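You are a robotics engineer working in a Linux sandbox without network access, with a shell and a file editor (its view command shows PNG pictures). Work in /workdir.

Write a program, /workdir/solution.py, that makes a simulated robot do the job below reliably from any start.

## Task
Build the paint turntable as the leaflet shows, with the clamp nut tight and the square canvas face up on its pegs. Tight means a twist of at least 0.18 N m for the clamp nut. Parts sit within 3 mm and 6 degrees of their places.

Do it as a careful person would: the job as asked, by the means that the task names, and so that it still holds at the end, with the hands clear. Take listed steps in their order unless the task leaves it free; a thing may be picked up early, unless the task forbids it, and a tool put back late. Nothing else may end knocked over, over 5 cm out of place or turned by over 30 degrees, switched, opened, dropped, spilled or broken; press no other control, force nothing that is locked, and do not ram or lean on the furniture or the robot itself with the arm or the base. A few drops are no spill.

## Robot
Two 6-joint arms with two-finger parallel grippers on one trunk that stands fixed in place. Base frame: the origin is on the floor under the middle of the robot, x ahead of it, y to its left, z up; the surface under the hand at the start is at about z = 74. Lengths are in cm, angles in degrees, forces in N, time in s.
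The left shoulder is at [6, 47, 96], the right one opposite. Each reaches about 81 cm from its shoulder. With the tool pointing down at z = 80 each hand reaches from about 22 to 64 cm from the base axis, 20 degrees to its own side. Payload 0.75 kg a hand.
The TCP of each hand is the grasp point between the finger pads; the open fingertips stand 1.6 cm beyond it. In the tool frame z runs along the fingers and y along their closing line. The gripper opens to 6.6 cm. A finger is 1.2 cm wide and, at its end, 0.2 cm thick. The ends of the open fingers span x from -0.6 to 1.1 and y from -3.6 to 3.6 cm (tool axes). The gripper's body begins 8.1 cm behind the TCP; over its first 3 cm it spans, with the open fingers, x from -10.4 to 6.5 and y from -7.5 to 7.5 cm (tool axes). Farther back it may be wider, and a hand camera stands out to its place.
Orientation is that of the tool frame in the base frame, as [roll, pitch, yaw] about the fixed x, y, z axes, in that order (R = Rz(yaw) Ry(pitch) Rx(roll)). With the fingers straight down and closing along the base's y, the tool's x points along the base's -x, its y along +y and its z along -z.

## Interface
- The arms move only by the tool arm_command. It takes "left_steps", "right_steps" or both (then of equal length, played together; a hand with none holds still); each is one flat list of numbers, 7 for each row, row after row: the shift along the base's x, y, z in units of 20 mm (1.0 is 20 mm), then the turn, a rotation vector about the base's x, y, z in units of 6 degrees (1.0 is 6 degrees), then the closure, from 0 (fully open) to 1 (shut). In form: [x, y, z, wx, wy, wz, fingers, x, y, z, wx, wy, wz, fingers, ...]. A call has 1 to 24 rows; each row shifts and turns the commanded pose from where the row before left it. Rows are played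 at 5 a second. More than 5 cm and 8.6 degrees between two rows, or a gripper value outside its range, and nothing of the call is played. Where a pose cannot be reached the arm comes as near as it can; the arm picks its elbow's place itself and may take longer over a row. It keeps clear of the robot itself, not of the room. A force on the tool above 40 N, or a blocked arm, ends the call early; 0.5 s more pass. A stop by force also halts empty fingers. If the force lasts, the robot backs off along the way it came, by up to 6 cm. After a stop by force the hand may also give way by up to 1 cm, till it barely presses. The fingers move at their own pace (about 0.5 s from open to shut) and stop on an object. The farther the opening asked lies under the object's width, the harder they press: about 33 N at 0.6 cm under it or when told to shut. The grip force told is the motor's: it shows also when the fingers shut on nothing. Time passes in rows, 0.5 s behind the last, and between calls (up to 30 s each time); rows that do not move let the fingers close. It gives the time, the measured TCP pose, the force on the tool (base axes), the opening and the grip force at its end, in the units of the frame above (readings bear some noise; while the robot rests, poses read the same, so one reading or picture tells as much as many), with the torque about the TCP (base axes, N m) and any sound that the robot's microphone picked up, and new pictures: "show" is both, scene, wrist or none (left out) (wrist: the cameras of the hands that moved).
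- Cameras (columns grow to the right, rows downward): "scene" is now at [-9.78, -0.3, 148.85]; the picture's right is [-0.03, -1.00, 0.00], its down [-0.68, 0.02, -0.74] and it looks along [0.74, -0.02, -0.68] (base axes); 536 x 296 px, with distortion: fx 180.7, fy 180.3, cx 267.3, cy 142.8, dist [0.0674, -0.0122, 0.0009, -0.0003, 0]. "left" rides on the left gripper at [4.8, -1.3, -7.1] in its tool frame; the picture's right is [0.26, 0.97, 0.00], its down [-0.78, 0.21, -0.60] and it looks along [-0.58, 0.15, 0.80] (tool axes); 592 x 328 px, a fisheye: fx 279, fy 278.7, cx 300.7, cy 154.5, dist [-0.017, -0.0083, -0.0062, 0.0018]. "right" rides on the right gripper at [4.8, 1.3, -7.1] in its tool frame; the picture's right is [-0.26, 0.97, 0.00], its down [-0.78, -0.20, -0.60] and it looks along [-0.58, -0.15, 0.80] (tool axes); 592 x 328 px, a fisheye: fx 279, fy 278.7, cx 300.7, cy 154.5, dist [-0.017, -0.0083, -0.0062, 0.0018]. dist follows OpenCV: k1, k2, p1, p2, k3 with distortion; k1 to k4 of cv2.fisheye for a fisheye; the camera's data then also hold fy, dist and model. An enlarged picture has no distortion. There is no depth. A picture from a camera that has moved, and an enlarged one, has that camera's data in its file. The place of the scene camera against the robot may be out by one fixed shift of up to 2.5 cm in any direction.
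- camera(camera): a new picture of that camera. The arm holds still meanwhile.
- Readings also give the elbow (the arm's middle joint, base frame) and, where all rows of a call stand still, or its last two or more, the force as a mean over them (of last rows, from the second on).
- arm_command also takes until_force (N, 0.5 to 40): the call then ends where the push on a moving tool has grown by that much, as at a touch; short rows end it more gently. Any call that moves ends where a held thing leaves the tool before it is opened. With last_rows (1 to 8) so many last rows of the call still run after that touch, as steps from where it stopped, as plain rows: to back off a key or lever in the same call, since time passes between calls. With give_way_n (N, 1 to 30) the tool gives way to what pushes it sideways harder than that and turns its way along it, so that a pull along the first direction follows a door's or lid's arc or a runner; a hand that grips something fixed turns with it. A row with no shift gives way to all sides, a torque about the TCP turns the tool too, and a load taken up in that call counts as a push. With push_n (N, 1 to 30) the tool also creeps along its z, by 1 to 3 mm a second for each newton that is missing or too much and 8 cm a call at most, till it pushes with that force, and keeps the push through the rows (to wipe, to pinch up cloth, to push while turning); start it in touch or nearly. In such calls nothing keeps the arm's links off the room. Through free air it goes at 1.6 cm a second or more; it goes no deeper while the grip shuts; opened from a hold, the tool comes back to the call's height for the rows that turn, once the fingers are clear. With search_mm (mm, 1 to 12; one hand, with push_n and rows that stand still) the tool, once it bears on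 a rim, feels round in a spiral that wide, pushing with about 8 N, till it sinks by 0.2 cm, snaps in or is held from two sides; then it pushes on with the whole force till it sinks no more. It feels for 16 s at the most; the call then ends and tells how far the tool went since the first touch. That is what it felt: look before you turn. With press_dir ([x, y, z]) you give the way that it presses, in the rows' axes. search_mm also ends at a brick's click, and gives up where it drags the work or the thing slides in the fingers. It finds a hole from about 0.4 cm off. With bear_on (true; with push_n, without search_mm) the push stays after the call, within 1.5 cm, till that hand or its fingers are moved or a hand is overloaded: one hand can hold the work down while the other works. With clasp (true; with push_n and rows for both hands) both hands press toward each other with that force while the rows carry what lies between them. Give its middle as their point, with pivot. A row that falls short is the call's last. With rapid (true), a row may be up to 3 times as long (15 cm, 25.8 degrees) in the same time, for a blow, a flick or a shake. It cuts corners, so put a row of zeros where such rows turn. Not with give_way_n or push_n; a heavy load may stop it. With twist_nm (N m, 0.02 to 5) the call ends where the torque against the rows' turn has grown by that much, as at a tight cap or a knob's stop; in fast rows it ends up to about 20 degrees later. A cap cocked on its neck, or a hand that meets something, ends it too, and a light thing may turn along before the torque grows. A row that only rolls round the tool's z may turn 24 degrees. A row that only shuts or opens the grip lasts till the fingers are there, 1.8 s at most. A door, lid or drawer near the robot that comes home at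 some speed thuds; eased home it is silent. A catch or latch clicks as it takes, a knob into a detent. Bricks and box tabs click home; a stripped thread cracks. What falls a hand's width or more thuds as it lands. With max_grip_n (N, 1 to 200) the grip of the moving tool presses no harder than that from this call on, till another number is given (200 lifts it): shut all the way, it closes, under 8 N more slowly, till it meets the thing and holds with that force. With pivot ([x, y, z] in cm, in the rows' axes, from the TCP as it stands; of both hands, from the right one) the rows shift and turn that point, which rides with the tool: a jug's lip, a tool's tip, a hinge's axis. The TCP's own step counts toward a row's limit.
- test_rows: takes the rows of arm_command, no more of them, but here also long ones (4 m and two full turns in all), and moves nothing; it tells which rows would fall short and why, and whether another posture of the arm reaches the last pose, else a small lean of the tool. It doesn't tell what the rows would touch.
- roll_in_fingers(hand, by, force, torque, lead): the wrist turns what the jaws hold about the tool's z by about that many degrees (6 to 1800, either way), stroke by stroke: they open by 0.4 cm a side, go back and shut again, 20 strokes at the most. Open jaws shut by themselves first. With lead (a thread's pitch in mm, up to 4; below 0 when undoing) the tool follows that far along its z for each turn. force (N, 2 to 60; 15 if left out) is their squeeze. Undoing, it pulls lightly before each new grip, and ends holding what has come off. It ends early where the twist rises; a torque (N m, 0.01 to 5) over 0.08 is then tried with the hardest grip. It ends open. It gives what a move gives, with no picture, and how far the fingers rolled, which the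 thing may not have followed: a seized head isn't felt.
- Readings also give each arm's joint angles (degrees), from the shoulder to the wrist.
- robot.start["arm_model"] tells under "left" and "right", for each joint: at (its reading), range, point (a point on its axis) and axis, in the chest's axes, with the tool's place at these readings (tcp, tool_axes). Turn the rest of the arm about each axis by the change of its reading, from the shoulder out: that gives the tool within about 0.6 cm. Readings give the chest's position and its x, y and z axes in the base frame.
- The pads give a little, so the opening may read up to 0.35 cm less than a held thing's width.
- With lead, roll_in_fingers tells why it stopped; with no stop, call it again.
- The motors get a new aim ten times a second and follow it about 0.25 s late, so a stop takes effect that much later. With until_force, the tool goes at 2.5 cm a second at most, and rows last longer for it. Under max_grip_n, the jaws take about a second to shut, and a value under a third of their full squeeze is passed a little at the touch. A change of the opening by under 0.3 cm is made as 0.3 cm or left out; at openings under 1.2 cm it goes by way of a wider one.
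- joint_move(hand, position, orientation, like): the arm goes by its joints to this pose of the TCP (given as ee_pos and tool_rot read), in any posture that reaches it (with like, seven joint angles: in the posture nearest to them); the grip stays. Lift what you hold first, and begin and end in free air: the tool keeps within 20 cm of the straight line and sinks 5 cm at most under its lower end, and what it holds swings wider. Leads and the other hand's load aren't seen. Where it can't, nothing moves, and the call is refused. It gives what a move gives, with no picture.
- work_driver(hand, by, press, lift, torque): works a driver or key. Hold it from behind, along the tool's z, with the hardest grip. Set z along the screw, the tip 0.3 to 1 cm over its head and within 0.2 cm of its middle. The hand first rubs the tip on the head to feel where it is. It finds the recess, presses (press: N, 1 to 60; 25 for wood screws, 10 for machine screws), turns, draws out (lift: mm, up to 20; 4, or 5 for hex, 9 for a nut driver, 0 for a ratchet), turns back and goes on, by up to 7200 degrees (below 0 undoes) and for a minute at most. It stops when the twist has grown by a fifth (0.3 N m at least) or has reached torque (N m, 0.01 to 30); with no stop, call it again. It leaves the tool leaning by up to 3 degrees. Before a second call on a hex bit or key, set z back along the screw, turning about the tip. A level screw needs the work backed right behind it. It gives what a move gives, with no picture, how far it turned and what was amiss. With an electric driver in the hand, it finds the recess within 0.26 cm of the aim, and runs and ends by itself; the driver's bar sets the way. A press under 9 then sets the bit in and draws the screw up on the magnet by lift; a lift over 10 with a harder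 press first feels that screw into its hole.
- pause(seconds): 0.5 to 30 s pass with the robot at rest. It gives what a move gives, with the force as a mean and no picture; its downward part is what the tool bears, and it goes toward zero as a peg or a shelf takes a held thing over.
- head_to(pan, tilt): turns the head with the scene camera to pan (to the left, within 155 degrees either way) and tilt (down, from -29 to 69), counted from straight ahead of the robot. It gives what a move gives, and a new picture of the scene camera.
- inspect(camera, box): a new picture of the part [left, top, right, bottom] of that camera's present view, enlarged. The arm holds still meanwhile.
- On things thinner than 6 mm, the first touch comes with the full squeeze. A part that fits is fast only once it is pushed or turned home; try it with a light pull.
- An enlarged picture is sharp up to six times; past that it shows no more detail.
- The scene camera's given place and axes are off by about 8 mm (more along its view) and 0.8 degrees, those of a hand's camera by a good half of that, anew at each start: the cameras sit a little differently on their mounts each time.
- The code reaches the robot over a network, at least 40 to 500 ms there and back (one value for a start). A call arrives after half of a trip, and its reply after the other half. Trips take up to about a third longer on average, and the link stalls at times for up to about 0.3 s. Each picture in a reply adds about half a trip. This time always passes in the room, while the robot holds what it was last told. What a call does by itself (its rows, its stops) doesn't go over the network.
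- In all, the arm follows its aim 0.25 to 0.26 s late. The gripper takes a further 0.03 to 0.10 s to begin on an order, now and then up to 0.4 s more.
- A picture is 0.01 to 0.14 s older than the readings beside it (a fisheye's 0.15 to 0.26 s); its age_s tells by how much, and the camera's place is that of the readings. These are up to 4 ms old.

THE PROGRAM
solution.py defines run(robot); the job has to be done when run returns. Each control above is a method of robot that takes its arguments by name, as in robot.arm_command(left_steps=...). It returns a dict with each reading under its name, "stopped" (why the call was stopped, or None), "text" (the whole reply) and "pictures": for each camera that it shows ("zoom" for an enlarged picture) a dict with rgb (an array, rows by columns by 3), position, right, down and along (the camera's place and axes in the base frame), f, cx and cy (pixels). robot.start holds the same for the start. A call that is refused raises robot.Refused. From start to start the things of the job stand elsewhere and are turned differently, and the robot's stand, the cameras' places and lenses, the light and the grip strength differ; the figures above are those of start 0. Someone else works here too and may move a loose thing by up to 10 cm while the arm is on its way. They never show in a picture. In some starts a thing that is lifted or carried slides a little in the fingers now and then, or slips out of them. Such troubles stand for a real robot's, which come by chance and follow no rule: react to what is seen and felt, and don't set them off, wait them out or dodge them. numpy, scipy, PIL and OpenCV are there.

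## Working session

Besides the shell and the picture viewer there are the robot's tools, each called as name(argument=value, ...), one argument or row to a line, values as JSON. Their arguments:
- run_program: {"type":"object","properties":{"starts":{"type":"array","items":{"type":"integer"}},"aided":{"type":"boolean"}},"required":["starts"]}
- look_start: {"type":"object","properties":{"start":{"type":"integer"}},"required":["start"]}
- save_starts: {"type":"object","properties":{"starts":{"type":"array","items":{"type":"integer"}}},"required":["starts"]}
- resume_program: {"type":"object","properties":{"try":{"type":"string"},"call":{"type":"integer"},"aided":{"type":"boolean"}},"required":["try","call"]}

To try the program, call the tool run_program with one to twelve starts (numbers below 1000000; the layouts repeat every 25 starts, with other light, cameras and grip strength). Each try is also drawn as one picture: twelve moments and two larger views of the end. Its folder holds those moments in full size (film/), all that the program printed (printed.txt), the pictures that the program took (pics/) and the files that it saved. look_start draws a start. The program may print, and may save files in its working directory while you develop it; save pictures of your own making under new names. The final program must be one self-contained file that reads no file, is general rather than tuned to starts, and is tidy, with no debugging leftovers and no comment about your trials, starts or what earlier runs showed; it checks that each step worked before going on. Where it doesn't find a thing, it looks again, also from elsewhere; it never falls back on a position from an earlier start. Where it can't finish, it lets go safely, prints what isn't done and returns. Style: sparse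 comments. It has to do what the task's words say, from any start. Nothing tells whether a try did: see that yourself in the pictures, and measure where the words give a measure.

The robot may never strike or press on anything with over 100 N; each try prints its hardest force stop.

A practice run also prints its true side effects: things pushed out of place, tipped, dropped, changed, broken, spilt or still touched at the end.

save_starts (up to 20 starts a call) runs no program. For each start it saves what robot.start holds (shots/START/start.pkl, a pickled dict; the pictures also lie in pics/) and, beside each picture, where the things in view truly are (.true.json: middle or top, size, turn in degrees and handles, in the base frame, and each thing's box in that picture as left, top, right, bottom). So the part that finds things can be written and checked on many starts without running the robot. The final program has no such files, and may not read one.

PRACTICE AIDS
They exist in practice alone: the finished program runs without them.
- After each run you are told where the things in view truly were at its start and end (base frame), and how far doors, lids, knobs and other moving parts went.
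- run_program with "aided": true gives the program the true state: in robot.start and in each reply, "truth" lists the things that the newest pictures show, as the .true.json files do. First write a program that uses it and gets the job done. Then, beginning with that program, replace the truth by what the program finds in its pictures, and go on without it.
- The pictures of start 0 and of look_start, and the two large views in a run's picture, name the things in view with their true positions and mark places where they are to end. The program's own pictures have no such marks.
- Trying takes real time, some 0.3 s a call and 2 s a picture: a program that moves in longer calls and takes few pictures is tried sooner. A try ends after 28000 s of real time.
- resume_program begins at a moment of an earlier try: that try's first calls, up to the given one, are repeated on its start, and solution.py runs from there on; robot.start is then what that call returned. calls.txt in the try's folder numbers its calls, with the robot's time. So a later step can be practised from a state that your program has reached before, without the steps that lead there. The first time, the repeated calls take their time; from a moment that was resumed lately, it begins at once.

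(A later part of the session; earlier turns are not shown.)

```bash
cd /workdir; ls; wc -l src/*.py; cat ed.py; cat head.py; cat dev.py
```

```text
__pycache__
dev.py
ed.py
head.py
kin.py
pics
runs
shots
solution.py
src
start0
tmp
tools
xl.py
   108 src/a_geom.py
   169 src/b_solid.py
   186 src/c_models.py
   165 src/d_vision.py
   138 src/d_wfind.py
   189 src/e_arm.py
   100 src/f_hand.py
   211 src/g_bench.py
   271 src/h_handle.py
   239 src/i_build.py
   113 src/j_nut.py
    72 src/k_panels.py
   132 src/l_job.py
  2093 total
def sub(f,a,b):
    f='/workdir/src/'+f if '/' not in f else f
    s=open(f).read(); assert s.count(a)==1,(f,s.count(a),a); open(f,'w').write(s.replace(a,b))
def cut(f,a,b,new):
    """replace from marker a up to (not incl.) marker b (None: to the end)"""
    f='/workdir/src/'+f
    s=open(f).read(); i=s.index(a); j=len(s) if b is None else s.index(b,i+1); open(f,'w').write(s[:i]+new+s[j:])
import sys,time; sys.path.insert(0,'/workdir')
from dev import *
TRUE={'thrust bearing':'bearing','hub':'hub','yellow arm':'arm','blue arm':'arm','washer':'washer','clamp nut':'nut','peg':'peg','canvas':'square canvas','wall':'wall'}
def note(b,tag,h,seat):
    T=h.T@h.held.T; G=seat.kind.nearest(b.place_of(seat),T)
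    tr=[t for t in truth_of(b,TRUE[seat.kind.name]) if np.linalg.norm(t[0]-T[:3,3])<12]
    print(' *',b.robot.n,tag,seat.kind.name,show(offset(T,G)),'%.2f'%h.held.score,'gap',h.gap,tr)
    keep(b.last_view,f'{b.robot.n}_{tag}',(seat.kind.solid,T),(Group(b.turning_parts()),b.base@b.rotor) if seat.turning else (Group(b.fixed_parts()),b.base))
    if seat.kind is WALL: keep(b.last_wide,f'{b.robot.n}_{tag}w',(seat.kind.solid,T),(Group(b.fixed_parts()),b.base),scale=1.5)
Builder.note=note
def spy(inch=True):
    watch(Handler,'check_load',lambda s,a,r:'%.2f'%r+str(show(offset(a[0].held.T,pose()))))
    watch(Handler,'check_base',lambda s,a,r:'%.2f'%r+str(show(offset(s.base,s.ground.board))))
    watch(Handler,'check_rotor',lambda s,a,r:'%.2f'%r+str(show(offset(s.rotor,pose()))))
    watch(Handler,'spot',lambda s,a,r:a[1].kind.name+' '+str(r)+' %.2f'%a[1].score+str(a[1].T[:3,3]))
    watch(Builder,'route',lambda s,a,r:'')
    if inch: watch(Arm,'inch',lambda s,a,r:str(show(s.error(a[0],a[1] if len(a)>1 else (0,0,0),-1)))+str(s.T[2,3].round(2)))

def _sp(s,a,r):
    keep(s.last_view,f'{s.robot.n}_sight',(a[1].kind.solid,s.last_T))
    return f'{s.robot.n} {a[1].kind.name} h %.2f tilt %.1f score %.2f'%(r[0],r[1]/DEG,r[2])+str([t for t in truth_of(s,TRUE[a[1].kind.name]) if np.linalg.norm(t[0]-s.last_T[:3,3])<4])
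def _sb(s,a,r):
    keep(s.last_view,f'{s.robot.n}_built{int(s.last_T[0,3])}{int(s.last_T[1,3])}',(a[1].kind.solid,s.last_T))
    return f'{s.robot.n} {a[1].kind.name} {show(r[0])} score %.2f'%r[1]+str([t for t in truth_of(s,TRUE[a[1].kind.name]) if np.linalg.norm(t[0]-apply(s.last_T,a[1].kind.middle))<4])
def full(robot,first=0,last=99,b=None):
    import traceback,resource
    watch(Fitter,'sight_part',_sp); watch(Finisher,'sight_built',_sb)
    watch(Handler,'spot',lambda s,a,r:f'{s.robot.n} '+a[1].kind.name+' '+str(r)+' %.2f'%a[1].score+str(a[1].T[:3,3]))
    watch(Handler,'press',lambda s,a,r:'%.2f'%r)
    watch(Handler,'survey',lambda s,a,r:' '.join('%s%s%.2f'%(t.kind.name[:4],t.middle.round(1),t.score) for t in s.things if t.kind in LOOSE))
    t0=time.time(); done=[]
    try:
        if b is None: b=Job(Spy(robot)); b.set_up(); save(b,'cal')
        for k,(name,step) in enumerate(b.steps()):
            if first<=k<=last:
                b.persist(step); save(b,f's{k}'); done.append(k)
        b.park()
    except Exception: traceback.print_exc(file=sys.stdout)
    print('\nDONE',done,'calls',b.robot.n,'clock',b.robot.clock,'real %.0f cpu %.0f mem %d'%(time.time()-t0,time.process_time(),resource.getrusage(0).ru_maxrss/1000))
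import glob, pickle, sys, json, os
_ns=globals()
for _f in sorted(glob.glob('/workdir/src/*.py')): exec(compile(open(_f).read(),_f,'exec'),_ns)
from tools.mont import mont
np.set_printoptions(precision=2,suppress=True,linewidth=200)
def draw(view,body,T,scale=1,screen=None,im=None,col=(0,255,0),gamma=0.7):
    if im is None:
        im=(255*(view.rgb[...,::-1]/255.)**gamma).astype(np.uint8); im=cv2.resize(np.ascontiguousarray(im),None,fx=scale,fy=scale,interpolation=cv2.INTER_CUBIC)
    if body is None: return im
    t=Trace(view,body,T,3,screen)
    if len(t.uv):
        m=t.misses(T,1.0)[1]
        for u,k in zip(t.uv,m):
            cv2.circle(im,tuple(int(v) for v in ((u+0.5)*scale-0.5)*16),12,col if k>0.3 else (0,0,255),-1,cv2.LINE_AA,4)
    return im
def loadpic(path):
    p=json.load(open(path[:-4]+'.json')); p['rgb']=np.ascontiguousarray(cv2.imread(path)[...,::-1]); return p
def readpose(r,h): return pose(r[h+'_ee_pos'],Rotation.from_euler('xyz',r[h+'_tool_rot'],degrees=True).as_matrix())
from scipy.spatial import cKDTree
def tune(make,x0,obs,sig,rounds=4,reaches=(6,3),sx=0.3,prior=None):
    """joint fit of model parameters x and the poses; obs=[[views],T,*extra]; make(x,*extra)->body"""
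    x=np.array(x0,float); x0=x.copy(); sig=np.asarray(sig,float)
    for it in range(rounds):
        A=np.diag(np.ones(len(x))/np.asarray(sx)**2); g=-A@(x-x0); sc=[]; memo={}
        def mk(k,ex):
            if (k,tuple(ex)) not in memo:
                xx=x.copy()
                if k>=0: xx[k]+=1e-4
                memo[k,tuple(ex)]=make(xx,*ex)
            return memo[k,tuple(ex)]
        def raw(b,eye): return np.vstack([p.edges(eye,b.step) for p in b.pieces]+b.marks)
        for o in obs:
            ex=o[2:] 
            for v in o[0]:
                if hasattr(v,'ex'): v.body=mk(-1,v.ex)
            F=Fit(o[0],mk(-1,getattr(o[0][0],'ex',ex)),o[1],sig,reaches[-1:] if it else reaches,prior=prior); o[1]=F.T; sc.append(F.score)
            Js=[];Ms=[];Ws=[]
            for v in o[0]:
                ex=getattr(v,'ex',ex)
                t=Trace(v,mk(-1,ex),F.T,reaches[0])
                if not len(t.uv): continue
                miss,match=t.misses(F.T,max(0.9,reaches[0]*0.5*0.6**it)); J=t.slopes(F.T); eye=apply(inv(F.T),v.T[:3,3])
                e0=raw(mk(-1,ex),eye); K=[]; i0=cKDTree(e0[:,:3]).query(t.local)[1]
                for k in range(len(x)):
                    e1=raw(mk(k,ex),eye)
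                    dd,i1=cKDTree(e1*[1,1,1,.01,.01,.01]).query(e0[i0]*[1,1,1,.01,.01,.01])
                    d=((v.pixels(apply(F.T,e1[i1,:3]))-t.uv)*t.normal).sum(1)*1e4
                    K.append(np.where(dd<2e-3,d,0))
                Js.append(np.c_[J,np.array(K).T]); Ms.append(miss); Ws.append(match)
            if not Js: continue
            J=np.vstack(Js); m=np.hstack(Ms); w=np.hstack(Ws)
            H=J.T@(J*w[:,None]); b=J.T@(w*m); H[:6,:6]+=np.diag(1/sig**2); b[:6]-=0 if prior is None else offset(F.T,prior)/sig**2
            S=H[6:,:6]@np.linalg.inv(H[:6,:6]); A+=H[6:,6:]-S@H[:6,6:]; g+=b[6:]-S@b[:6]
        x=x+np.linalg.solve(A,g)
    print('x',np.round(x,3).tolist(),'\nsd',np.round(np.sqrt(np.diag(np.linalg.inv(A))),3).tolist(),'\nscore',np.mean(sc))
    return x

import time
class Spy:
    """counts calls; keeps the latest truth"""
    def __init__(self,robot,n=0): self._r=robot; self.n=n; self.start=robot.start; self.Refused=robot.Refused; self.clock=robot.start.get('clock',0); self.truth=robot.start.get('truth',[]); self.log=[]
    def __getattr__(self,k):
        f=getattr(self._r,k)
        def g(**kw):
            r=f(**kw); self.n+=1; self.clock=r.get('clock',self.clock); self.truth=r.get('truth',self.truth)
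            if 'left_ee_pos' in r or 'right_ee_pos' in r: self.log.append((k,kw,{a:b for a,b in r.items() if a not in('pictures','truth')}))
            if r.get('stopped'): print('   STOP',self.n,r['stopped'])
            if 'sound' in r and r['sound']: print('   SOUND',self.n,r['sound'])
            return r
        return g
def _named(): return {k:v for k,v in _ns.items() if k.isupper() and isinstance(v,(Kind,Solid,Group,Seat))}
class _P(pickle.Pickler):
    def persistent_id(s,o):
        if isinstance(o,Spy): return 'ROBOT'
        if isinstance(o,(Kind,Solid,Group,Seat)): return next((k for k,v in _named().items() if v is o),None)
class _U(pickle.Unpickler):
    def persistent_load(s,k): return s.spy if k=='ROBOT' else _ns[k]
def save(b,tag):
    b.last_view=b.last_wide=None
    _P(open(f'state_{tag}.pkl','wb')).dump((b.robot.n,b))
    print('## checkpoint',tag,'call',b.robot.n,'clock',b.robot.clock)
def restore(robot,path,cls=None):
    u=_U(open(path,'rb')); u.spy=Spy(robot); u.spy.n,b=u.load()
    if b.robot is None:
        b.robot=u.spy
        for h in b.hands: h.robot=u.spy
        b.things=[Thing(WALL, b.base @ T) for T in RACKED_WALLS] + [Thing(CANVAS, b.base @ RACKED_CANVAS)]
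    if not hasattr(b,'anchor'): b.anchor=b.ground.board
    for v in [b.wide]+[h.lens for h in b.hands]: v.screen=None
    if cls:
        fresh=cls(u.spy) if 'left' in robot.start.get('pictures',{}) and 0 else None
        b.__class__=cls
    return b
def show(x): return np.round(np.asarray(x)*[1,1,1,57.3,57.3,57.3],2)
def watch(cls,name,fmt):
    f=getattr(cls,name)
    def g(self,*a,**k):
        t=time.time(); r=f(self,*a,**k); print('  ',name,fmt(self,a,r),'%.1fs'%(time.time()-t)); return r
    setattr(cls,name,g)

def truth_of(b,name):
    return [(t['centre'],t['yaw'],t['tilt']) for t in b.robot.truth if name in t['name']]
def keep(view,tag,*bodies,scale=1):
    im=draw(view,None,None,scale)
    for s,T in bodies: draw(getattr(view,'whole',view),s,T,scale,im=im)
    cv2.imwrite(f'dbg_{tag}.jpg',im)
def keep(view,tag,*bodies,scale=1):
    w=copy.copy(getattr(view,'whole',view)); w.maps={}; w.whole=None; w.screen=getattr(w,'screen',None)
    im=draw(view,None,None,scale)
    for s,T in bodies: draw(w,s,T,scale,im=im)
    cv2.imwrite(f'dbg_{tag}.jpg',im); w.tone=None; w.body=None; w.screen=None
    pickle.dump((w.__dict__,[T for s,T in bodies]),open(f'view_{tag}.pkl','wb'))
def loadview(path):
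    d,Ts=pickle.load(open(path,'rb')); v=View.__new__(View); v.__dict__.update(d)
    v.tone=cv2.GaussianBlur(np.float32(255)*(v.rgb.astype(np.float32)/255)**np.float32(0.7),(0,0),0.8); v.whole=v; v.screen=None
    return v,Ts
class _Fake:
    start={}; Refused=Exception
def offline(path,cls=None): return restore(_Fake(),path,cls)
```

```bash
cd /workdir; cat src/a_geom.py src/b_solid.py src/c_models.py
```

```text
"""Builds the paint turntable. Lengths are in cm, angles in radians unless named otherwise."""
import collections
import copy
import itertools

import cv2
import numpy as np
from scipy.optimize import least_squares
from scipy.spatial import ConvexHull
from scipy.spatial.transform import Rotation

DEG = np.pi / 180
EX, EY, EZ = np.eye(3)
TABLE, BOARD = 74.0, 74.9


class Trouble(Exception):
    """A step did not work."""


# ---------------------------------------------------------------- rigid motions

def unit(v):
    v = np.asarray(v, float)
    return v / np.maximum(np.linalg.norm(v, axis=-1, keepdims=True), 1e-12)


def turn(vector):
    return cv2.Rodrigues(np.asarray(vector, float))[0]


def rotvec(R):
    return Rotation.from_matrix(R).as_rotvec()


def pose(p=(0, 0, 0), R=None):
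    T = np.eye(4)
    T[:3, 3] = p
    if R is not None:
        T[:3, :3] = R
    return T


def inv(T):
    return pose(-T[:3, :3].T @ T[:3, 3], T[:3, :3].T)


def apply(T, points):
    return np.asarray(points, float) @ T[:3, :3].T + T[:3, 3]


def spin(angle):
    return pose(R=turn(EZ * angle))


def shifted(T, d):
    return pose(T[:3, 3] + d, T[:3, :3])


def nudged(T, x):
    return pose(T[:3, 3] + x[:3], turn(x[3:]) @ T[:3, :3])


def offset(T, origin):
    """The shift and turn that lead from origin to T."""
    return np.r_[T[:3, 3] - origin[:3, 3], rotvec(T[:3, :3] @ origin[:3, :3].T)]


def play(pivot, T, sigma):
    """The covariance of T when it may shift along and turn about the axes of the pose `pivot` by sigma."""
    R = pivot[:3, :3]
    A = np.block([[R, np.cross(R.T, T[:3, 3] - pivot[:3, 3]).T], [0 * R, R]])
    return A @ np.diag(np.square(sigma)) @ A.T


def swing(a, b):
    """The shortest turn that lays direction a on direction b."""
    axis = np.cross(a, b)
    if np.linalg.norm(axis) < 1e-9:
        axis = np.cross(a, EX if abs(a[0]) < 0.9 else EY)
    return turn(unit(axis) * angle_between(a, b))


def angle_between(a, b):
    return np.arccos(np.clip(unit(a) @ unit(b), -1, 1))


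def heading(v):
    return np.arctan2(v[1], v[0])


def flat(angle):
    return np.array([np.cos(angle), np.sin(angle), 0.0])


def wrap(angle, period=2 * np.pi):
    return (angle + period / 2) % period - period / 2


def level(T, z):
    return pose([T[0, 3], T[1, 3], z], turn(EZ * heading(T[:3, 0])))


def tool_axes(yaw, lean):
    """Fingers down, then leaning by `lean` toward the heading `yaw`; the closing line stays level."""
    return turn(EZ * yaw) @ turn(EY * (np.pi - lean))


# ---------------------------------------------------------------- solids and their outlines

def segment(a, b, step):
    a, b = np.asarray(a, float), np.asarray(b, float)
    n = max(2, int(np.linalg.norm(b - a) / step))
    return np.c_[a + np.outer((np.arange(n) + 0.5) / n, b - a), np.tile(unit(b - a), (n, 1))]


def circle(centre, radius, step):
    n = max(12, int(2 * np.pi * radius / step))
    c, s = np.cos(np.arange(n) * 2 * np.pi / n), np.sin(np.arange(n) * 2 * np.pi / n)
    return np.c_[centre + radius * np.c_[c, s, 0 * c], -s, c, 0 * c]


def loop(corners, step):
    return np.vstack([segment(a, b, step) for a, b in zip(corners, np.roll(corners, 1, 0))])


def moved(T, edges):
    return np.c_[apply(T, edges[:, :3]), edges[:, 3:] @ T[:3, :3].T]


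def slab(start, way, lo, hi):
    way = np.where(np.abs(way) < 1e-9, 1e-9, way)
    a, b = (lo - start) / way, (hi - start) / way
    return np.minimum(a, b), np.maximum(a, b)


class Block:
    def __init__(self, a, b):
        self.lo, self.hi = np.minimum(a, b).astype(float), np.maximum(a, b).astype(float)
        self.corners = np.array(list(itertools.product(*zip(self.lo, self.hi))))

    def edges(self, eye, step):
        return np.vstack([segment(self.corners[i], self.corners[i | k], step)
                          for i in range(8) for k in (1, 2, 4) if not i & k])

    def hides(self, points, eye):
        near, far = slab(points, eye - points, self.lo + 0.01, self.hi - 0.01)
        return np.maximum(near.max(1), 0) < np.minimum(far.min(1), 1)

    def distance(self, points):
        d = np.maximum(self.lo - points, points - self.hi)
        return np.linalg.norm(np.maximum(d, 0), axis=1) + np.minimum(d.max(1), 0)


class Round:
    """An upright cylinder or cone, which can be seen through where it has a bore."""

    def __init__(self, z0, z1, radius, top_radius=None, bore=0.0, chamfer=0.0):
        self.z, self.r, self.bore, self.chamfer = (z0, z1), (radius, top_radius or radius), bore, chamfer
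        self.corners = np.vstack([circle(EZ * z, r, 0.5)[:, :3] for z, r in zip(self.z, self.r)])

    def edges(self, eye, step):
        out = [circle(EZ * z, r, step) for z, r in zip(self.z, self.r)]
        here = self.r[0] + (self.r[1] - self.r[0]) * (eye[2] - self.z[0]) / (self.z[1] - self.z[0])
        if abs(here) < np.hypot(*eye[:2]):
            for side in (-1, 1):
                out_way = flat(heading(eye) + side * np.arccos(here / np.hypot(*eye[:2])))
                out.append(segment(*[out_way * r + EZ * z for z, r in zip(self.z, self.r)], step))
        return np.vstack(out)

    def hides(self, points, eye):
        way = eye - points
        a = np.maximum((way[:, :2] ** 2).sum(1), 1e-9)
        b = (way[:, :2] * points[:, :2]).sum(1)
        disc = b * b - a * ((points[:, :2] ** 2).sum(1) - (min(self.r) - 0.01) ** 2)
        root = np.sqrt(np.maximum(disc, 0))
        near, far = slab(points[:, 2], way[:, 2], self.z[0] + 0.01, self.z[1] - 0.01)
        near, far = np.maximum(np.maximum(near, (-b - root) / a), 0), np.minimum(np.minimum(far, (root - b) / a), 1)
        if not self.bore:
            return near < far
        widest = np.maximum(*[np.linalg.norm(points[:, :2] + way[:, :2] * t[:, None], axis=1) for t in (near, far)])
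        return (near < far) & (widest > self.bore + self.chamfer)

    def distance(self, points):
        d = np.c_[np.hypot(points[:, 0], points[:, 1]) - max(self.r),
                  np.maximum(self.z[0] - points[:, 2], points[:, 2] - self.z[1])]
        return np.linalg.norm(np.maximum(d, 0), axis=1) + np.minimum(d.max(1), 0)


class Hull:
    """A convex body; with `sharp` its creases count as outline, else only its silhouette."""

    def __init__(self, corners, sharp=False):
        self.corners, self.sharp = np.asarray(corners, float), sharp
        self.hull = ConvexHull(self.corners)

    def edges(self, eye, step):
        planes, beside = self.hull.equations, self.hull.neighbors
        facing = planes @ np.r_[eye, 1] > 0
        crease = (planes[:, None, :3] * planes[beside, :3]).sum(2) < 0.99
        drawn = ~facing[beside] | (self.sharp & crease & (beside > np.arange(len(planes))[:, None]))
        return np.vstack([segment(*self.corners[np.delete(self.hull.simplices[i], k)], step)
                          for i, k in np.argwhere(drawn & facing[:, None])] + [np.zeros((0, 6))])

    def hides(self, points, eye):
        planes = self.hull.equations
        out, rate = points @ planes[:, :3].T + planes[:, 3] + 0.01, (eye - points) @ planes[:, :3].T
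        at = -out / np.where(np.abs(rate) < 1e-9, 1e-9, rate)
        return np.where(rate < 0, at, 0).max(1).clip(0) < np.where(rate >= 0, at, 1).min(1).clip(None, 1)

    def distance(self, points):
        return (points @ self.hull.equations[:, :3].T + self.hull.equations[:, 3]).max(1)


class Solid:
    """Blocks and rounds that make one body, with further lines drawn on its faces."""

    def __init__(self, pieces, marks=(), step=0.15):
        self.pieces, self.marks, self.step = pieces, list(marks), step
        corners = np.vstack([p.corners for p in pieces])
        self.bounds = Block(corners.min(0), corners.max(0))

    def edges(self, eye):
        found = np.vstack([p.edges(eye, self.step) for p in self.pieces] + self.marks)
        return found[~self.hides(found[:, :3], eye)]

    def hides(self, points, eye):
        hidden = self.bounds.hides(points, eye)
        if len(self.pieces) > 1 or not isinstance(self.pieces[0], Block):
            hidden[hidden] = np.any([p.hides(points[hidden], eye) for p in self.pieces], axis=0)
        return hidden

    def distance(self, points):
        found = self.bounds.distance(points)
        near = found < 2
        if near.any():
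            found[near] = np.min([p.distance(points[near]) for p in self.pieces], axis=0)
        return found

    def cloud(self, step):
        return np.vstack([p.corners for p in self.pieces] + [p.edges(EZ, step)[:, :3] for p in self.pieces])


class Squashed:
    """A solid pressed together along its y."""

    def __init__(self, solid, share):
        self.solid, self.scale = solid, np.array([1, share, 1])

    def edges(self, eye):
        return self.solid.edges(eye / self.scale) * np.tile(self.scale, 2)


class Group:
    """Solids at given poses that are seen as one body."""

    def __init__(self, members):
        self.members = members

    def edges(self, eye):
        out = []
        for i, (solid, T) in enumerate(self.members):
            found = moved(T, solid.edges(apply(inv(T), eye)))
            out.append(found[~Group(self.members[:i] + self.members[i + 1:]).hides(found[:, :3], eye)])
        return np.vstack(out)

    def hides(self, points, eye):
        hidden = np.zeros(len(points), bool)
        for solid, T in self.members:
            back = inv(T)
            hidden |= solid.hides(apply(back, points), apply(back, eye))
        return hidden

    def distance(self, points):
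        return np.min([solid.distance(apply(inv(T), points)) for solid, T in self.members], axis=0)


# ---------------------------------------------------------------- the kit's parts and the gripper

PLATE, POST, BOSS, HUB_SEAT, SPINDLE, SLOT = 1.2, 4.0, 1.8, 2.8, 4.6, 12.8


def post_model():
    cheeks = [Hull([np.r_[(u, SLOT + side * v)[::way], z] for u in (9.8, 12.2)
                    for v, z in ((0.59, PLATE), (0.59, POST), (0.385, POST), (0.18, POST - 0.2), (0.18, PLATE))], True)
              for side in (-1, 1) for way in (-1, 1)]
    return Solid([Block((12.21, 12.21, PLATE), (13.39, 13.39, POST))] + cheeks, step=0.25)


def finger_corners(gap, side):
    blade = [(-0.306, 0, 1.7), (0.7, 0, 1.7), (-0.289, 0.181, 1.7), (0.683, 0.181, 1.7),
             (-2.342, 0.567, -4), (1.3, 0.567, -4), (1.825, 2.694, -4), (-1.5, 2.694, -4)]
    root = [(x, u, z) for x, z in ((1.5, -3.5), (2.1, -4.0), (2.2, -8), (-3.3, -8), (-2.3, -3.8)) for u in (0.5, 2.9)]
    return [(np.array(piece) + [0, gap / 2 - 0.01, 0]) * [1, side, 1] for piece in (blade, root)]


class Fingers(Solid):
    """Both fingers in the tool's frame; only the blades' clean edges count as outline."""

    def __init__(self, gap):
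        super().__init__([Hull(finger_corners(gap, side)[0]) for side in (-1, 1)], step=0.07)

    def edges(self, eye):
        found = super().edges(eye)
        return found[(found[:, 2] > -1.8) | ((found[:, 0] < 0) & (found[:, 2] > -3.9))]


PLATE_MODEL = Solid([Block((-14.47, -14.47, 0.3), (14.47, 14.47, PLATE - 0.03))], step=0.25)
SPINDLE_MODEL = Solid([Round(PLATE, 1.66, 2.2), Round(1.66, BOSS, 2.2, 2.06), Round(BOSS, 4.4, 0.6), Round(4.4, SPINDLE, 0.6, 0.46)], step=0.12)
POST_MODEL = post_model()
BASE = Group([(PLATE_MODEL, pose()), (SPINDLE_MODEL, pose())] + [(POST_MODEL, spin(k * np.pi / 2)) for k in range(4)])


FINE_STEP = 0.09
ARM_HALF, ARM_HEIGHT, PEG_HOLE, PIN, SHOULDER = 8.8, 1.2, 6.4, 1.05, 3.28
FLANGE, SQUARE, STUD = 2.5, 3.65, 5.3
WALL_HALF, WALL_HEIGHT, CANVAS_HALF, CANVAS_HEIGHT = 11.95, 11.0, 7.6, 1.66


def square(half, z):
    return loop([(half, half, z), (half, -half, z), (-half, -half, z), (-half, half, z)], FINE_STEP)


def ring_model(height, radius, bevel, bore, chamfer):
    rims = [circle(EZ * z, r, 0.05) for z, r in ((chamfer, bore), (height - chamfer, bore), (height, bore + chamfer))]
    body = Round(0, height - bevel, radius, radius, bore, chamfer)
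    return Solid([body, Round(height - bevel, height, radius, radius - bevel, bore + chamfer)], rims, 0.07)


def arm_model(z0, z1):
    ends = [Block((side * 1.24, -1.2, 0), (side * ARM_HALF, 1.2, ARM_HEIGHT - 0.02)) for side in (-1, 1)]
    holes = [circle([x, 0, z], 0.416, FINE_STEP) for x in (-PEG_HOLE, PEG_HOLE) for z in (0, ARM_HEIGHT - 0.02)]
    return Solid(ends + [Block((-1.24, -1.2, z0), (1.24, 1.2, z1))], holes + [square(0.63, z0), square(0.63, z1)], 0.2)


BEARING_MODEL = ring_model(1.0, 1.6, 0.07, 0.635, 0.105)
WASHER_MODEL = ring_model(0.49, 1.4, 0.05, 0.43, 0.06)
NUT_MODEL = Solid([Round(0, 1.28, 1.53, 1.53, 0.42, 0.01)], [circle(EZ * z, 0.42, 0.04) for z in (0, 1.28)], 0.07)
HUB_MODEL = Solid([Round(0, 1.95, 1.5), Round(1.95, FLANGE, 2.4), Round(SQUARE, 5.13, 0.375), Round(5.13, STUD, 0.375, 0.26)],
                  step=FINE_STEP)
SQUARE_MODEL = Solid([Hull([(x * half, y * half, z) for half, z in ((0.6, FLANGE), (0.6, 3.53), (0.49, SQUARE))
                            for x in (-1, 1) for y in (-1, 1)], True)], step=0.05)
PEG_MODEL = Solid([Round(0, PIN, 0.38), Round(PIN, SHOULDER, 1.16), Round(SHOULDER, 3.76, 0.4), Round(3.76, 4.3, 0.4, 0.15)],
                  step=FINE_STEP)
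YELLOW_MODEL, BLUE_MODEL = arm_model(0, 0.575), arm_model(0.605, ARM_HEIGHT - 0.02)
WALL_MODEL = Solid([Block((-WALL_HALF, -0.15, 0), (WALL_HALF, 0.15, WALL_HEIGHT))], step=0.3)
CANVAS_MODEL = Solid([Block((-CANVAS_HALF, -CANVAS_HALF, 0), (CANVAS_HALF, CANVAS_HALF, CANVAS_HEIGHT))],
                     [square(5.2, 0)[::3]], 0.3)
BOARD_MODEL = Solid([Block((-17, -44, TABLE - BOARD), (17, 44, 0))], step=0.6)
LEAFLET_MODEL = Solid([Hull([(x, y, z) for x, z in ((0, 0), (14.4, 26.3), (14.4, 0)) for y in (-21.5, 21.5)])], step=0.7)
PLATFORM_MODEL = Solid([Block((-25, -61, 70), (17.8, 61, 83.4))])
TABLE_MODEL = Solid([Block((18, -150, 0), (150, 150, TABLE))])
SIDE_WALL_MODEL = Solid([Block((-150, -150, -50), (150, -59, 150))])
HOLDER_MODEL = Solid([Round(0, 1.2, 1.25)])
RACKED_WALLS = [pose([0, -17.9 - 4.5 * k, 0]) for k in range(4)]
RACKED_CANVAS = pose([0, -38.43, CANVAS_HALF], turn(-EX * np.pi / 2))
STATION = Group([(BASE, pose()), (BOARD_MODEL, pose()), (CANVAS_MODEL, RACKED_CANVAS)] + [(WALL_MODEL, T) for T in RACKED_WALLS])
COARSE_STATION = Group([(Solid(PLATE_MODEL.pieces, step=0.6), pose()), (BOARD_MODEL, pose()), (Solid(SPINDLE_MODEL.pieces, step=0.4), pose())]
                       + [(Solid([Block((9.8, 12.2, PLATE), (13.4, 13.4, POST)), Block((12.2, 9.8, PLATE), (13.4, 12.2, POST))], step=0.6),
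                           spin(k * np.pi / 2)) for k in range(4)]
                       + [(Solid(WALL_MODEL.pieces, step=1.5), T) for T in RACKED_WALLS])


def ramp(value, zero, one):
    return np.clip((value - zero) / (one - zero), 0, 1)


# Colours go by log ratios: red to green, blue to green, and brightness to that of the wood.
COLOURS = {
    "yellow": lambda r, b, light: ramp(b, -0.42, -0.6) * ramp(r, -0.03, 0.05) * ramp(r, 0.55, 0.4),
    "blue": lambda r, b, light: ramp(r, -0.1, -0.22) * ramp(b, 0.14, 0.26),
    "red": lambda r, b, light: ramp(r, 0.3, 0.48) * ramp(b, -0.36, -0.2) * ramp(b, 0.3, 0.15),
    "dark": lambda r, b, light: ramp(r - b + 0.25 * (light + 0.6).clip(-1, 0), 0.34, 0.18) * ramp(r, -0.16, -0.07) * ramp(light, -0.15, -0.45),
    "metal": lambda r, b, light: ramp(r - b, 0.27, 0.13) * ramp(r, -0.15, -0.07) * (0.5 + 0.5 * ramp(light, -0.7, -0.3)),
}


FINGERTIP = np.array([0.2, 0, 1.7])
PAD = np.array([(x, 0, z) for z in np.linspace(0.3, 1.7, 15) for x in np.linspace(0.36 * z - 0.91, 0.88 - 0.105 * z, 9)])


def grasp(lean, low, high, floor, along=0.0):
    """A tool pose in a part's frame: the pads bear between the heights low and high, the tips stay above floor."""
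    R = tool_axes(0, lean * DEG)
    pad = PAD @ R.T
    z = max(floor - pad[:, 2].min(), (low + high) / 2 - pad[:, 2].mean())
    bearing = pad[np.abs(z + pad[:, 2] - (low + high) / 2) < (high - low) / 2]
    return pose([along - bearing[:, 0].mean(), 0, z], R)


class Kind:
    """A sort of part. Its origin is the middle of its underside as built in.

    It looks the same after 1/`fold` of a turn (0: after any), lies still at the tilts `rests`,
    and is held across `width` by any of `grasps`.
    """

    def __init__(self, name, solid, width, grasps, colour=None, fold=0, rests=(0,), count=1):
        self.name, self.solid, self.width, self.grasps = name, solid, width, grasps
        self.colour, self.fold, self.count = colour, fold, count
        self.middle = (solid.bounds.lo + solid.bounds.hi) / 2
        self.radius = solid.bounds.hi[0]
        self.long = self.radius > 5
        self.lever = (3, 3, 3) if colour else (0.7 * self.radius, 0.7 * self.radius, self.radius)
        self.cloud = solid.cloud(0.8)
        self.turns = [spin(a) for a in np.linspace(0, 2 * np.pi, fold or 24, endpoint=False)]
        headings = np.arange(0, 180, 5) if self.long else np.arange(0, 360, 20)
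        self.rests = [turn(EZ * a * DEG) @ turn(EX * tilt * DEG) for tilt in rests for a in (headings if tilt or self.long else [0])]

    def nearest(self, goal, T):
        """Of the poses that look like goal, the one closest to T."""
        if not self.fold:
            return pose(goal[:3, 3], swing(T[:3, 2], goal[:3, 2]) @ T[:3, :3])
        return min((goal @ S for S in self.turns), key=lambda G: np.linalg.norm(offset(G, T)[3:]))


LEANS = range(-30, 51, 8)
ARM_GRASPS = [grasp(lean, 0, ARM_HEIGHT, 0.18, along) for lean in LEANS for along in (-4.5, -2.9, 2.9, 4.5)]
EDGE_GRASPS = [pose(CANVAS_HEIGHT / 2 * EZ, turn(EX * side * np.pi / 2)) @ grasp(lean, 5.6, 7.2, 0, along)
               for lean in range(-40, 41, 10) for along in (-2, 0, 2) for side in (-1, 1)]
BEARING = Kind("thrust bearing", BEARING_MODEL, 3.2, [grasp(lean, 0, 1.0, 0.18) for lean in LEANS], "yellow")
HUB = Kind("hub", HUB_MODEL, 4.8, [grasp(lean, 1.95, FLANGE, 0.5) for lean in range(-62, 71, 8)], "metal", rests=(0, 65.3, 127))
YELLOW = Kind("yellow arm", YELLOW_MODEL, 2.4, ARM_GRASPS, "yellow", 2)
BLUE = Kind("blue arm", BLUE_MODEL, 2.4, ARM_GRASPS, "blue", 2)
WASHER = Kind("washer", WASHER_MODEL, 2.8, [grasp(lean, 0, 0.5, 0.06) for lean in LEANS], "dark")
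NUT = Kind("clamp nut", NUT_MODEL, 3.2, [grasp(lean, 0, 1.3, 0.25) for lean in LEANS], "red")
PEG = Kind("peg", PEG_MODEL, 2.32, [grasp(lean, 1.4, SHOULDER, 1.4) for lean in range(-46, 100, 8)], "dark", rests=(0, 90), count=4)
CANVAS = Kind("canvas", CANVAS_MODEL, CANVAS_HEIGHT, EDGE_GRASPS, fold=4)
WALL = Kind("wall", WALL_MODEL, 0.3, [grasp(lean, 9.4, 10.8, 0, along) for lean in range(-32, 41, 8) for along in (-3, 0)],
            fold=2, count=4)
LOOSE = (BEARING, HUB, YELLOW, BLUE, WASHER, NUT, PEG)


class Thing:
    def __init__(self, kind, T, score=1.0):
        self.kind, self.T, self.score = kind, T, score

    @property
    def middle(self):
        return apply(self.T, self.kind.middle)




class Seat:
    """Where a part belongs, on the turntable or on the base.

    So far above the seat the part may first touch (`entry`), has to be in line (`catch`), is known to be in (`safe`),
    and is best let go (`rest`).
    """

    def __init__(self, kind, T, entry, catch, safe, rest=0.0, turning=True):
        self.kind, self.T, self.turning = kind, T, turning
        self.entry, self.catch, self.safe, self.rest = entry, catch, safe, rest


BEARING_SEAT = Seat(BEARING, pose(EZ * BOSS), 2.8, 2.8, 2.68, 2.3, False)
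HUB_PLACE = Seat(HUB, pose(EZ * HUB_SEAT), 1.8, 1.8, 1.0, turning=False)
YELLOW_SEATS = [Seat(YELLOW, pose(EZ * FLANGE) @ spin(k * np.pi / 2), 2.8, 1.15, 0.7) for k in range(2)]
BLUE_SEAT = Seat(BLUE, pose(EZ * FLANGE) @ spin(np.pi / 2), 2.2, 0.58, 0.3)
WASHER_SEAT = Seat(WASHER, pose(EZ * (FLANGE + ARM_HEIGHT)), 1.6, 1.6, 1.1)
NUT_SEAT = Seat(NUT, pose(EZ * (FLANGE + ARM_HEIGHT + 0.5)), 1.1, 1.1, 1.0, 0.6)
PEG_SEATS = [Seat(PEG, spin(k * np.pi / 2) @ pose([PEG_HOLE, 0, FLANGE + ARM_HEIGHT - PIN]), PIN, PIN, 0.88, 0.25) for k in range(4)]
```

```bash
cd /workdir; cat src/d_vision.py
```

```text
# ---------------------------------------------------------------- pictures and outline fitting

class View:
    """A picture; T is the camera's pose as far as it is known, `blind` marks pixels not to be used."""

    def __init__(self, picture):
        self.rgb = np.asarray(picture["rgb"])
        tone = np.float32(255) * (self.rgb.astype(np.float32) / 255) ** np.float32(0.7)
        self.tone = cv2.GaussianBlur(tone, (0, 0), 0.8)
        axes = np.array([picture["right"], picture["down"], picture["along"]], float).T
        self.T = pose(picture["position"], turn(rotvec(axes)))
        self.f = np.array([picture["f"], picture.get("fy", picture["f"])], float)
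        self.centre = np.array([picture["cx"], picture["cy"]], float)
        self.model, self.dist = picture.get("model"), picture.get("dist")
        self.height, self.width = self.rgb.shape[:2]
        self.maps, self.body, self.screen, self.whole = {}, None, None, self
        self.blind = np.zeros((self.height, self.width), np.uint8)
        if self.model == "fisheye":
            self.centre -= 0.5
            v, u = np.mgrid[:self.height, :self.width]
            self.blind[np.hypot(u - self.width / 2, v - self.height / 2) > 0.48 * self.width] = 1

    def project(self, P):
        """Pixels of points given in the camera's axes."""
        if self.model == "fisheye":
            r = np.maximum(np.hypot(P[..., 0], P[..., 1]), 1e-9)
            t = np.minimum(np.arctan2(r, P[..., 2]), 1.35)
            k, s = self.dist, t * t
            xy = P[..., :2] * (t * (1 + s * (k[0] + s * (k[1] + s * (k[2] + s * k[3])))) / r)[..., None]
        else:
            xy = P[..., :2] / np.maximum(P[..., 2:], 1e-3)
            if self.model:
                s = np.minimum((xy ** 2).sum(-1, keepdims=True), 3.5)
                xy = xy * (1 + s * (self.dist[0] + s * self.dist[1]))
        return self.centre + self.f * xy

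    def pixels(self, points):
        return self.project(apply(inv(self.T), points))

    def usable(self, uv, margin=2):
        inside = ((uv >= margin) & (uv <= [self.width - 1 - margin, self.height - 1 - margin])).all(-1)
        at = np.where(inside[..., None], np.rint(uv), 0).astype(int)
        return inside & (self.blind[at[..., 1], at[..., 0]] == 0)

    def sample(self, image, uv):
        uv = uv.astype(np.float32)
        return cv2.remap(image, uv[..., 0], uv[..., 1], cv2.INTER_LINEAR, borderMode=cv2.BORDER_REPLICATE)


class Trace:
    """A body's outline laid over a picture, with the picture's edges found across it."""

    def __init__(self, view, body, T, reach, screen=None):
        eye = view.T[:3, 3]
        edges = body.edges(apply(inv(T), eye))
        world = moved(T, edges)
        self.all = len(edges)
        uv = view.pixels(world[:, :3])
        keep = view.usable(uv) & ((world[:, :3] - eye) @ view.T[:3, 2] > 1)
        for other in filter(None, (screen, view.screen)):
            keep &= ~other.hides(world[:, :3], eye)
        self.view, self.local, world, self.uv = view, edges[keep, :3], world[keep], uv[keep]
        along = unit(view.pixels(world[:, :3] + 0.01 * world[:, 3:]) - self.uv)
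        self.normal = along[:, ::-1] * [1, -1]
        self.shift, self.strength = np.zeros((2, len(along), 4))
        if len(along):
            self.find_edges(along, reach)

    def find_edges(self, along, reach):
        ticks = np.arange(-reach - 2, reach + 3)
        line = self.uv[:, None] + self.normal[:, None] * ticks[:, None]
        colour = sum(self.view.sample(self.view.tone, line + k * along[:, None]) for k in (-1.5, 0, 1.5)) / 3
        slope = np.linalg.norm(colour[:, 2:] - colour[:, :-2], axis=2) / 2
        a, b, c = slope[:, :-2], slope[:, 1:-1], slope[:, 2:]
        peak = np.where((b > a) & (b >= c) & self.view.usable(line[:, 2:-2], 0), b, 0)
        where = ticks[2:-2] + 0.5 * (a - c) / np.minimum(a - 2 * b + c, -1e-6)
        best = np.argsort(-peak, axis=1)[:, :4]
        self.shift = np.take_along_axis(where, best, 1)
        peak = np.maximum(np.take_along_axis(peak, best, 1) - 1.0, 0)
        self.strength = peak ** 2 / (peak ** 2 + 9.0)

    def across(self, T):
        return ((self.view.pixels(apply(T, self.local)) - self.uv) * self.normal).sum(1)

    def misses(self, T, spread):
        """For each point the distance to its likeliest edge, and how well that edge matches."""
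        gap = self.shift - self.across(T)[:, None]
        match = self.strength * np.exp(-0.5 * (gap / spread) ** 2)
        best = match.argmax(1)[:, None]
        return np.take_along_axis(gap, best, 1)[:, 0], np.take_along_axis(match, best, 1)[:, 0]

    def slopes(self, T):
        now = self.across(T)
        return np.array([self.across(nudged(T, x)) - now for x in np.eye(6) * 1e-4]).T * 1e4


class Fit:
    """The pose T at which a body's outline best matches the pictures, held near `prior` by `sigma`."""

    def __init__(self, views, body, start, sigma, reaches=(10, 4), prior=None, screen=None):
        self.T, self.score, self.count, self.seen = start, 0.0, 0, 0.0
        prior = start if prior is None else prior
        sigma = np.asarray(sigma, float)
        held = np.diag(1 / sigma ** 2) if sigma.ndim == 1 else np.linalg.inv(sigma)
        self.cov = np.linalg.inv(held)
        for reach in reaches:
            traces = [Trace(view, view.body or body, self.T, reach, screen) for view in views]
            whole = sum(t.all for t in traces)
            traces = [t for t in traces if len(t.uv)]
            if sum(len(t.uv) for t in traces) < 12:
                self.score, self.count = 0.0, 0
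                return
            J = np.vstack([t.slopes(self.T) for t in traces])
            for spread in np.maximum(reach * np.array([0.6, 0.5, 0.4, 0.3, 0.25, 0.2]), 0.8):
                miss, match = np.hstack([t.misses(self.T, spread) for t in traces])
                weight = match / (2 * spread) ** 2
                normal = J.T @ (J * weight[:, None]) + held
                self.T = nudged(self.T, np.linalg.solve(normal, J.T @ (weight * miss) - held @ offset(self.T, prior)))
        self.cov = np.linalg.inv(normal)
        match = np.hstack([t.misses(self.T, 1.0)[1] for t in traces])
        self.score, self.count, self.seen = match.mean(), len(match), len(match) / whole


def edge_maps(view, slack):
    """For eight directions, how clearly an edge runs across that direction near each pixel."""
    if slack not in view.maps:
        gx, gy = (cv2.Sobel(view.tone, cv2.CV_32F, a, 1 - a, ksize=3) / 8 for a in (1, 0))
        xx, xy, yy = (cv2.blur((a * b).sum(2), (3, 3)) for a, b in ((gx, gx), (gx, gy), (gy, gy)))
        disc = cv2.getStructuringElement(cv2.MORPH_ELLIPSE, (2 * slack + 1,) * 2)
        maps = []
        for k in range(8):
            c, s = np.float32(np.cos(k * np.pi / 4)), np.float32(np.sin(k * np.pi / 4))
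            aligned = np.maximum((xx - yy) * c + 2 * xy * s - 0.6 * (xx + yy), 0) * 2.5
            clear = aligned / (aligned + 25)
            maps.append(0.7 * cv2.dilate(clear, disc) + 0.3 * cv2.blur(clear, (slack + 1 | 1,) * 2))
        view.maps[slack] = np.where(view.blind, 0.25, np.array(maps))
    return view.maps[slack]


def search(view, body, poses, shifts, slack, keep=3, screen=None):
    """The best few of `poses` moved by any of `shifts`, by how much of the outline falls on edges."""
    maps, eye, found = edge_maps(view, slack), view.T[:3, 3], []
    for T in poses:
        world = moved(T, body.edges(apply(inv(T), eye)))
        for other in filter(None, (screen, view.screen)):
            world = world[~other.hides(world[:, :3], eye)]
        world = world[::len(world) // 150 + 1]
        if not len(world):
            continue
        along = view.pixels(world[:, :3] + 0.01 * world[:, 3:]) - view.pixels(world[:, :3])
        bins = np.rint(np.arctan2(-along[:, 0], along[:, 1]) / (np.pi / 8)).astype(int) % 8
        uv = np.rint(view.pixels(world[None, :, :3] + shifts[:, None])).astype(int)
        at = np.clip(uv, 0, [view.width - 1, view.height - 1])
        score = np.where((at == uv).all(2), maps[bins, at[..., 1], at[..., 0]], 0.2).mean(1)
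        for _ in range(keep):
            best = score.argmax()
            found.append((score[best], shifted(T, shifts[best])))
            score[np.abs(uv[:, ::8] - uv[best, ::8]).mean((1, 2)) < slack] = 0
    return [T for _, T in sorted(found, key=lambda item: -item[0])[:keep]]


def lattice(step, *halves):
    return np.array(list(itertools.product(*[step * np.arange(-int(h / step), int(h / step) + 1) for h in halves])))
```

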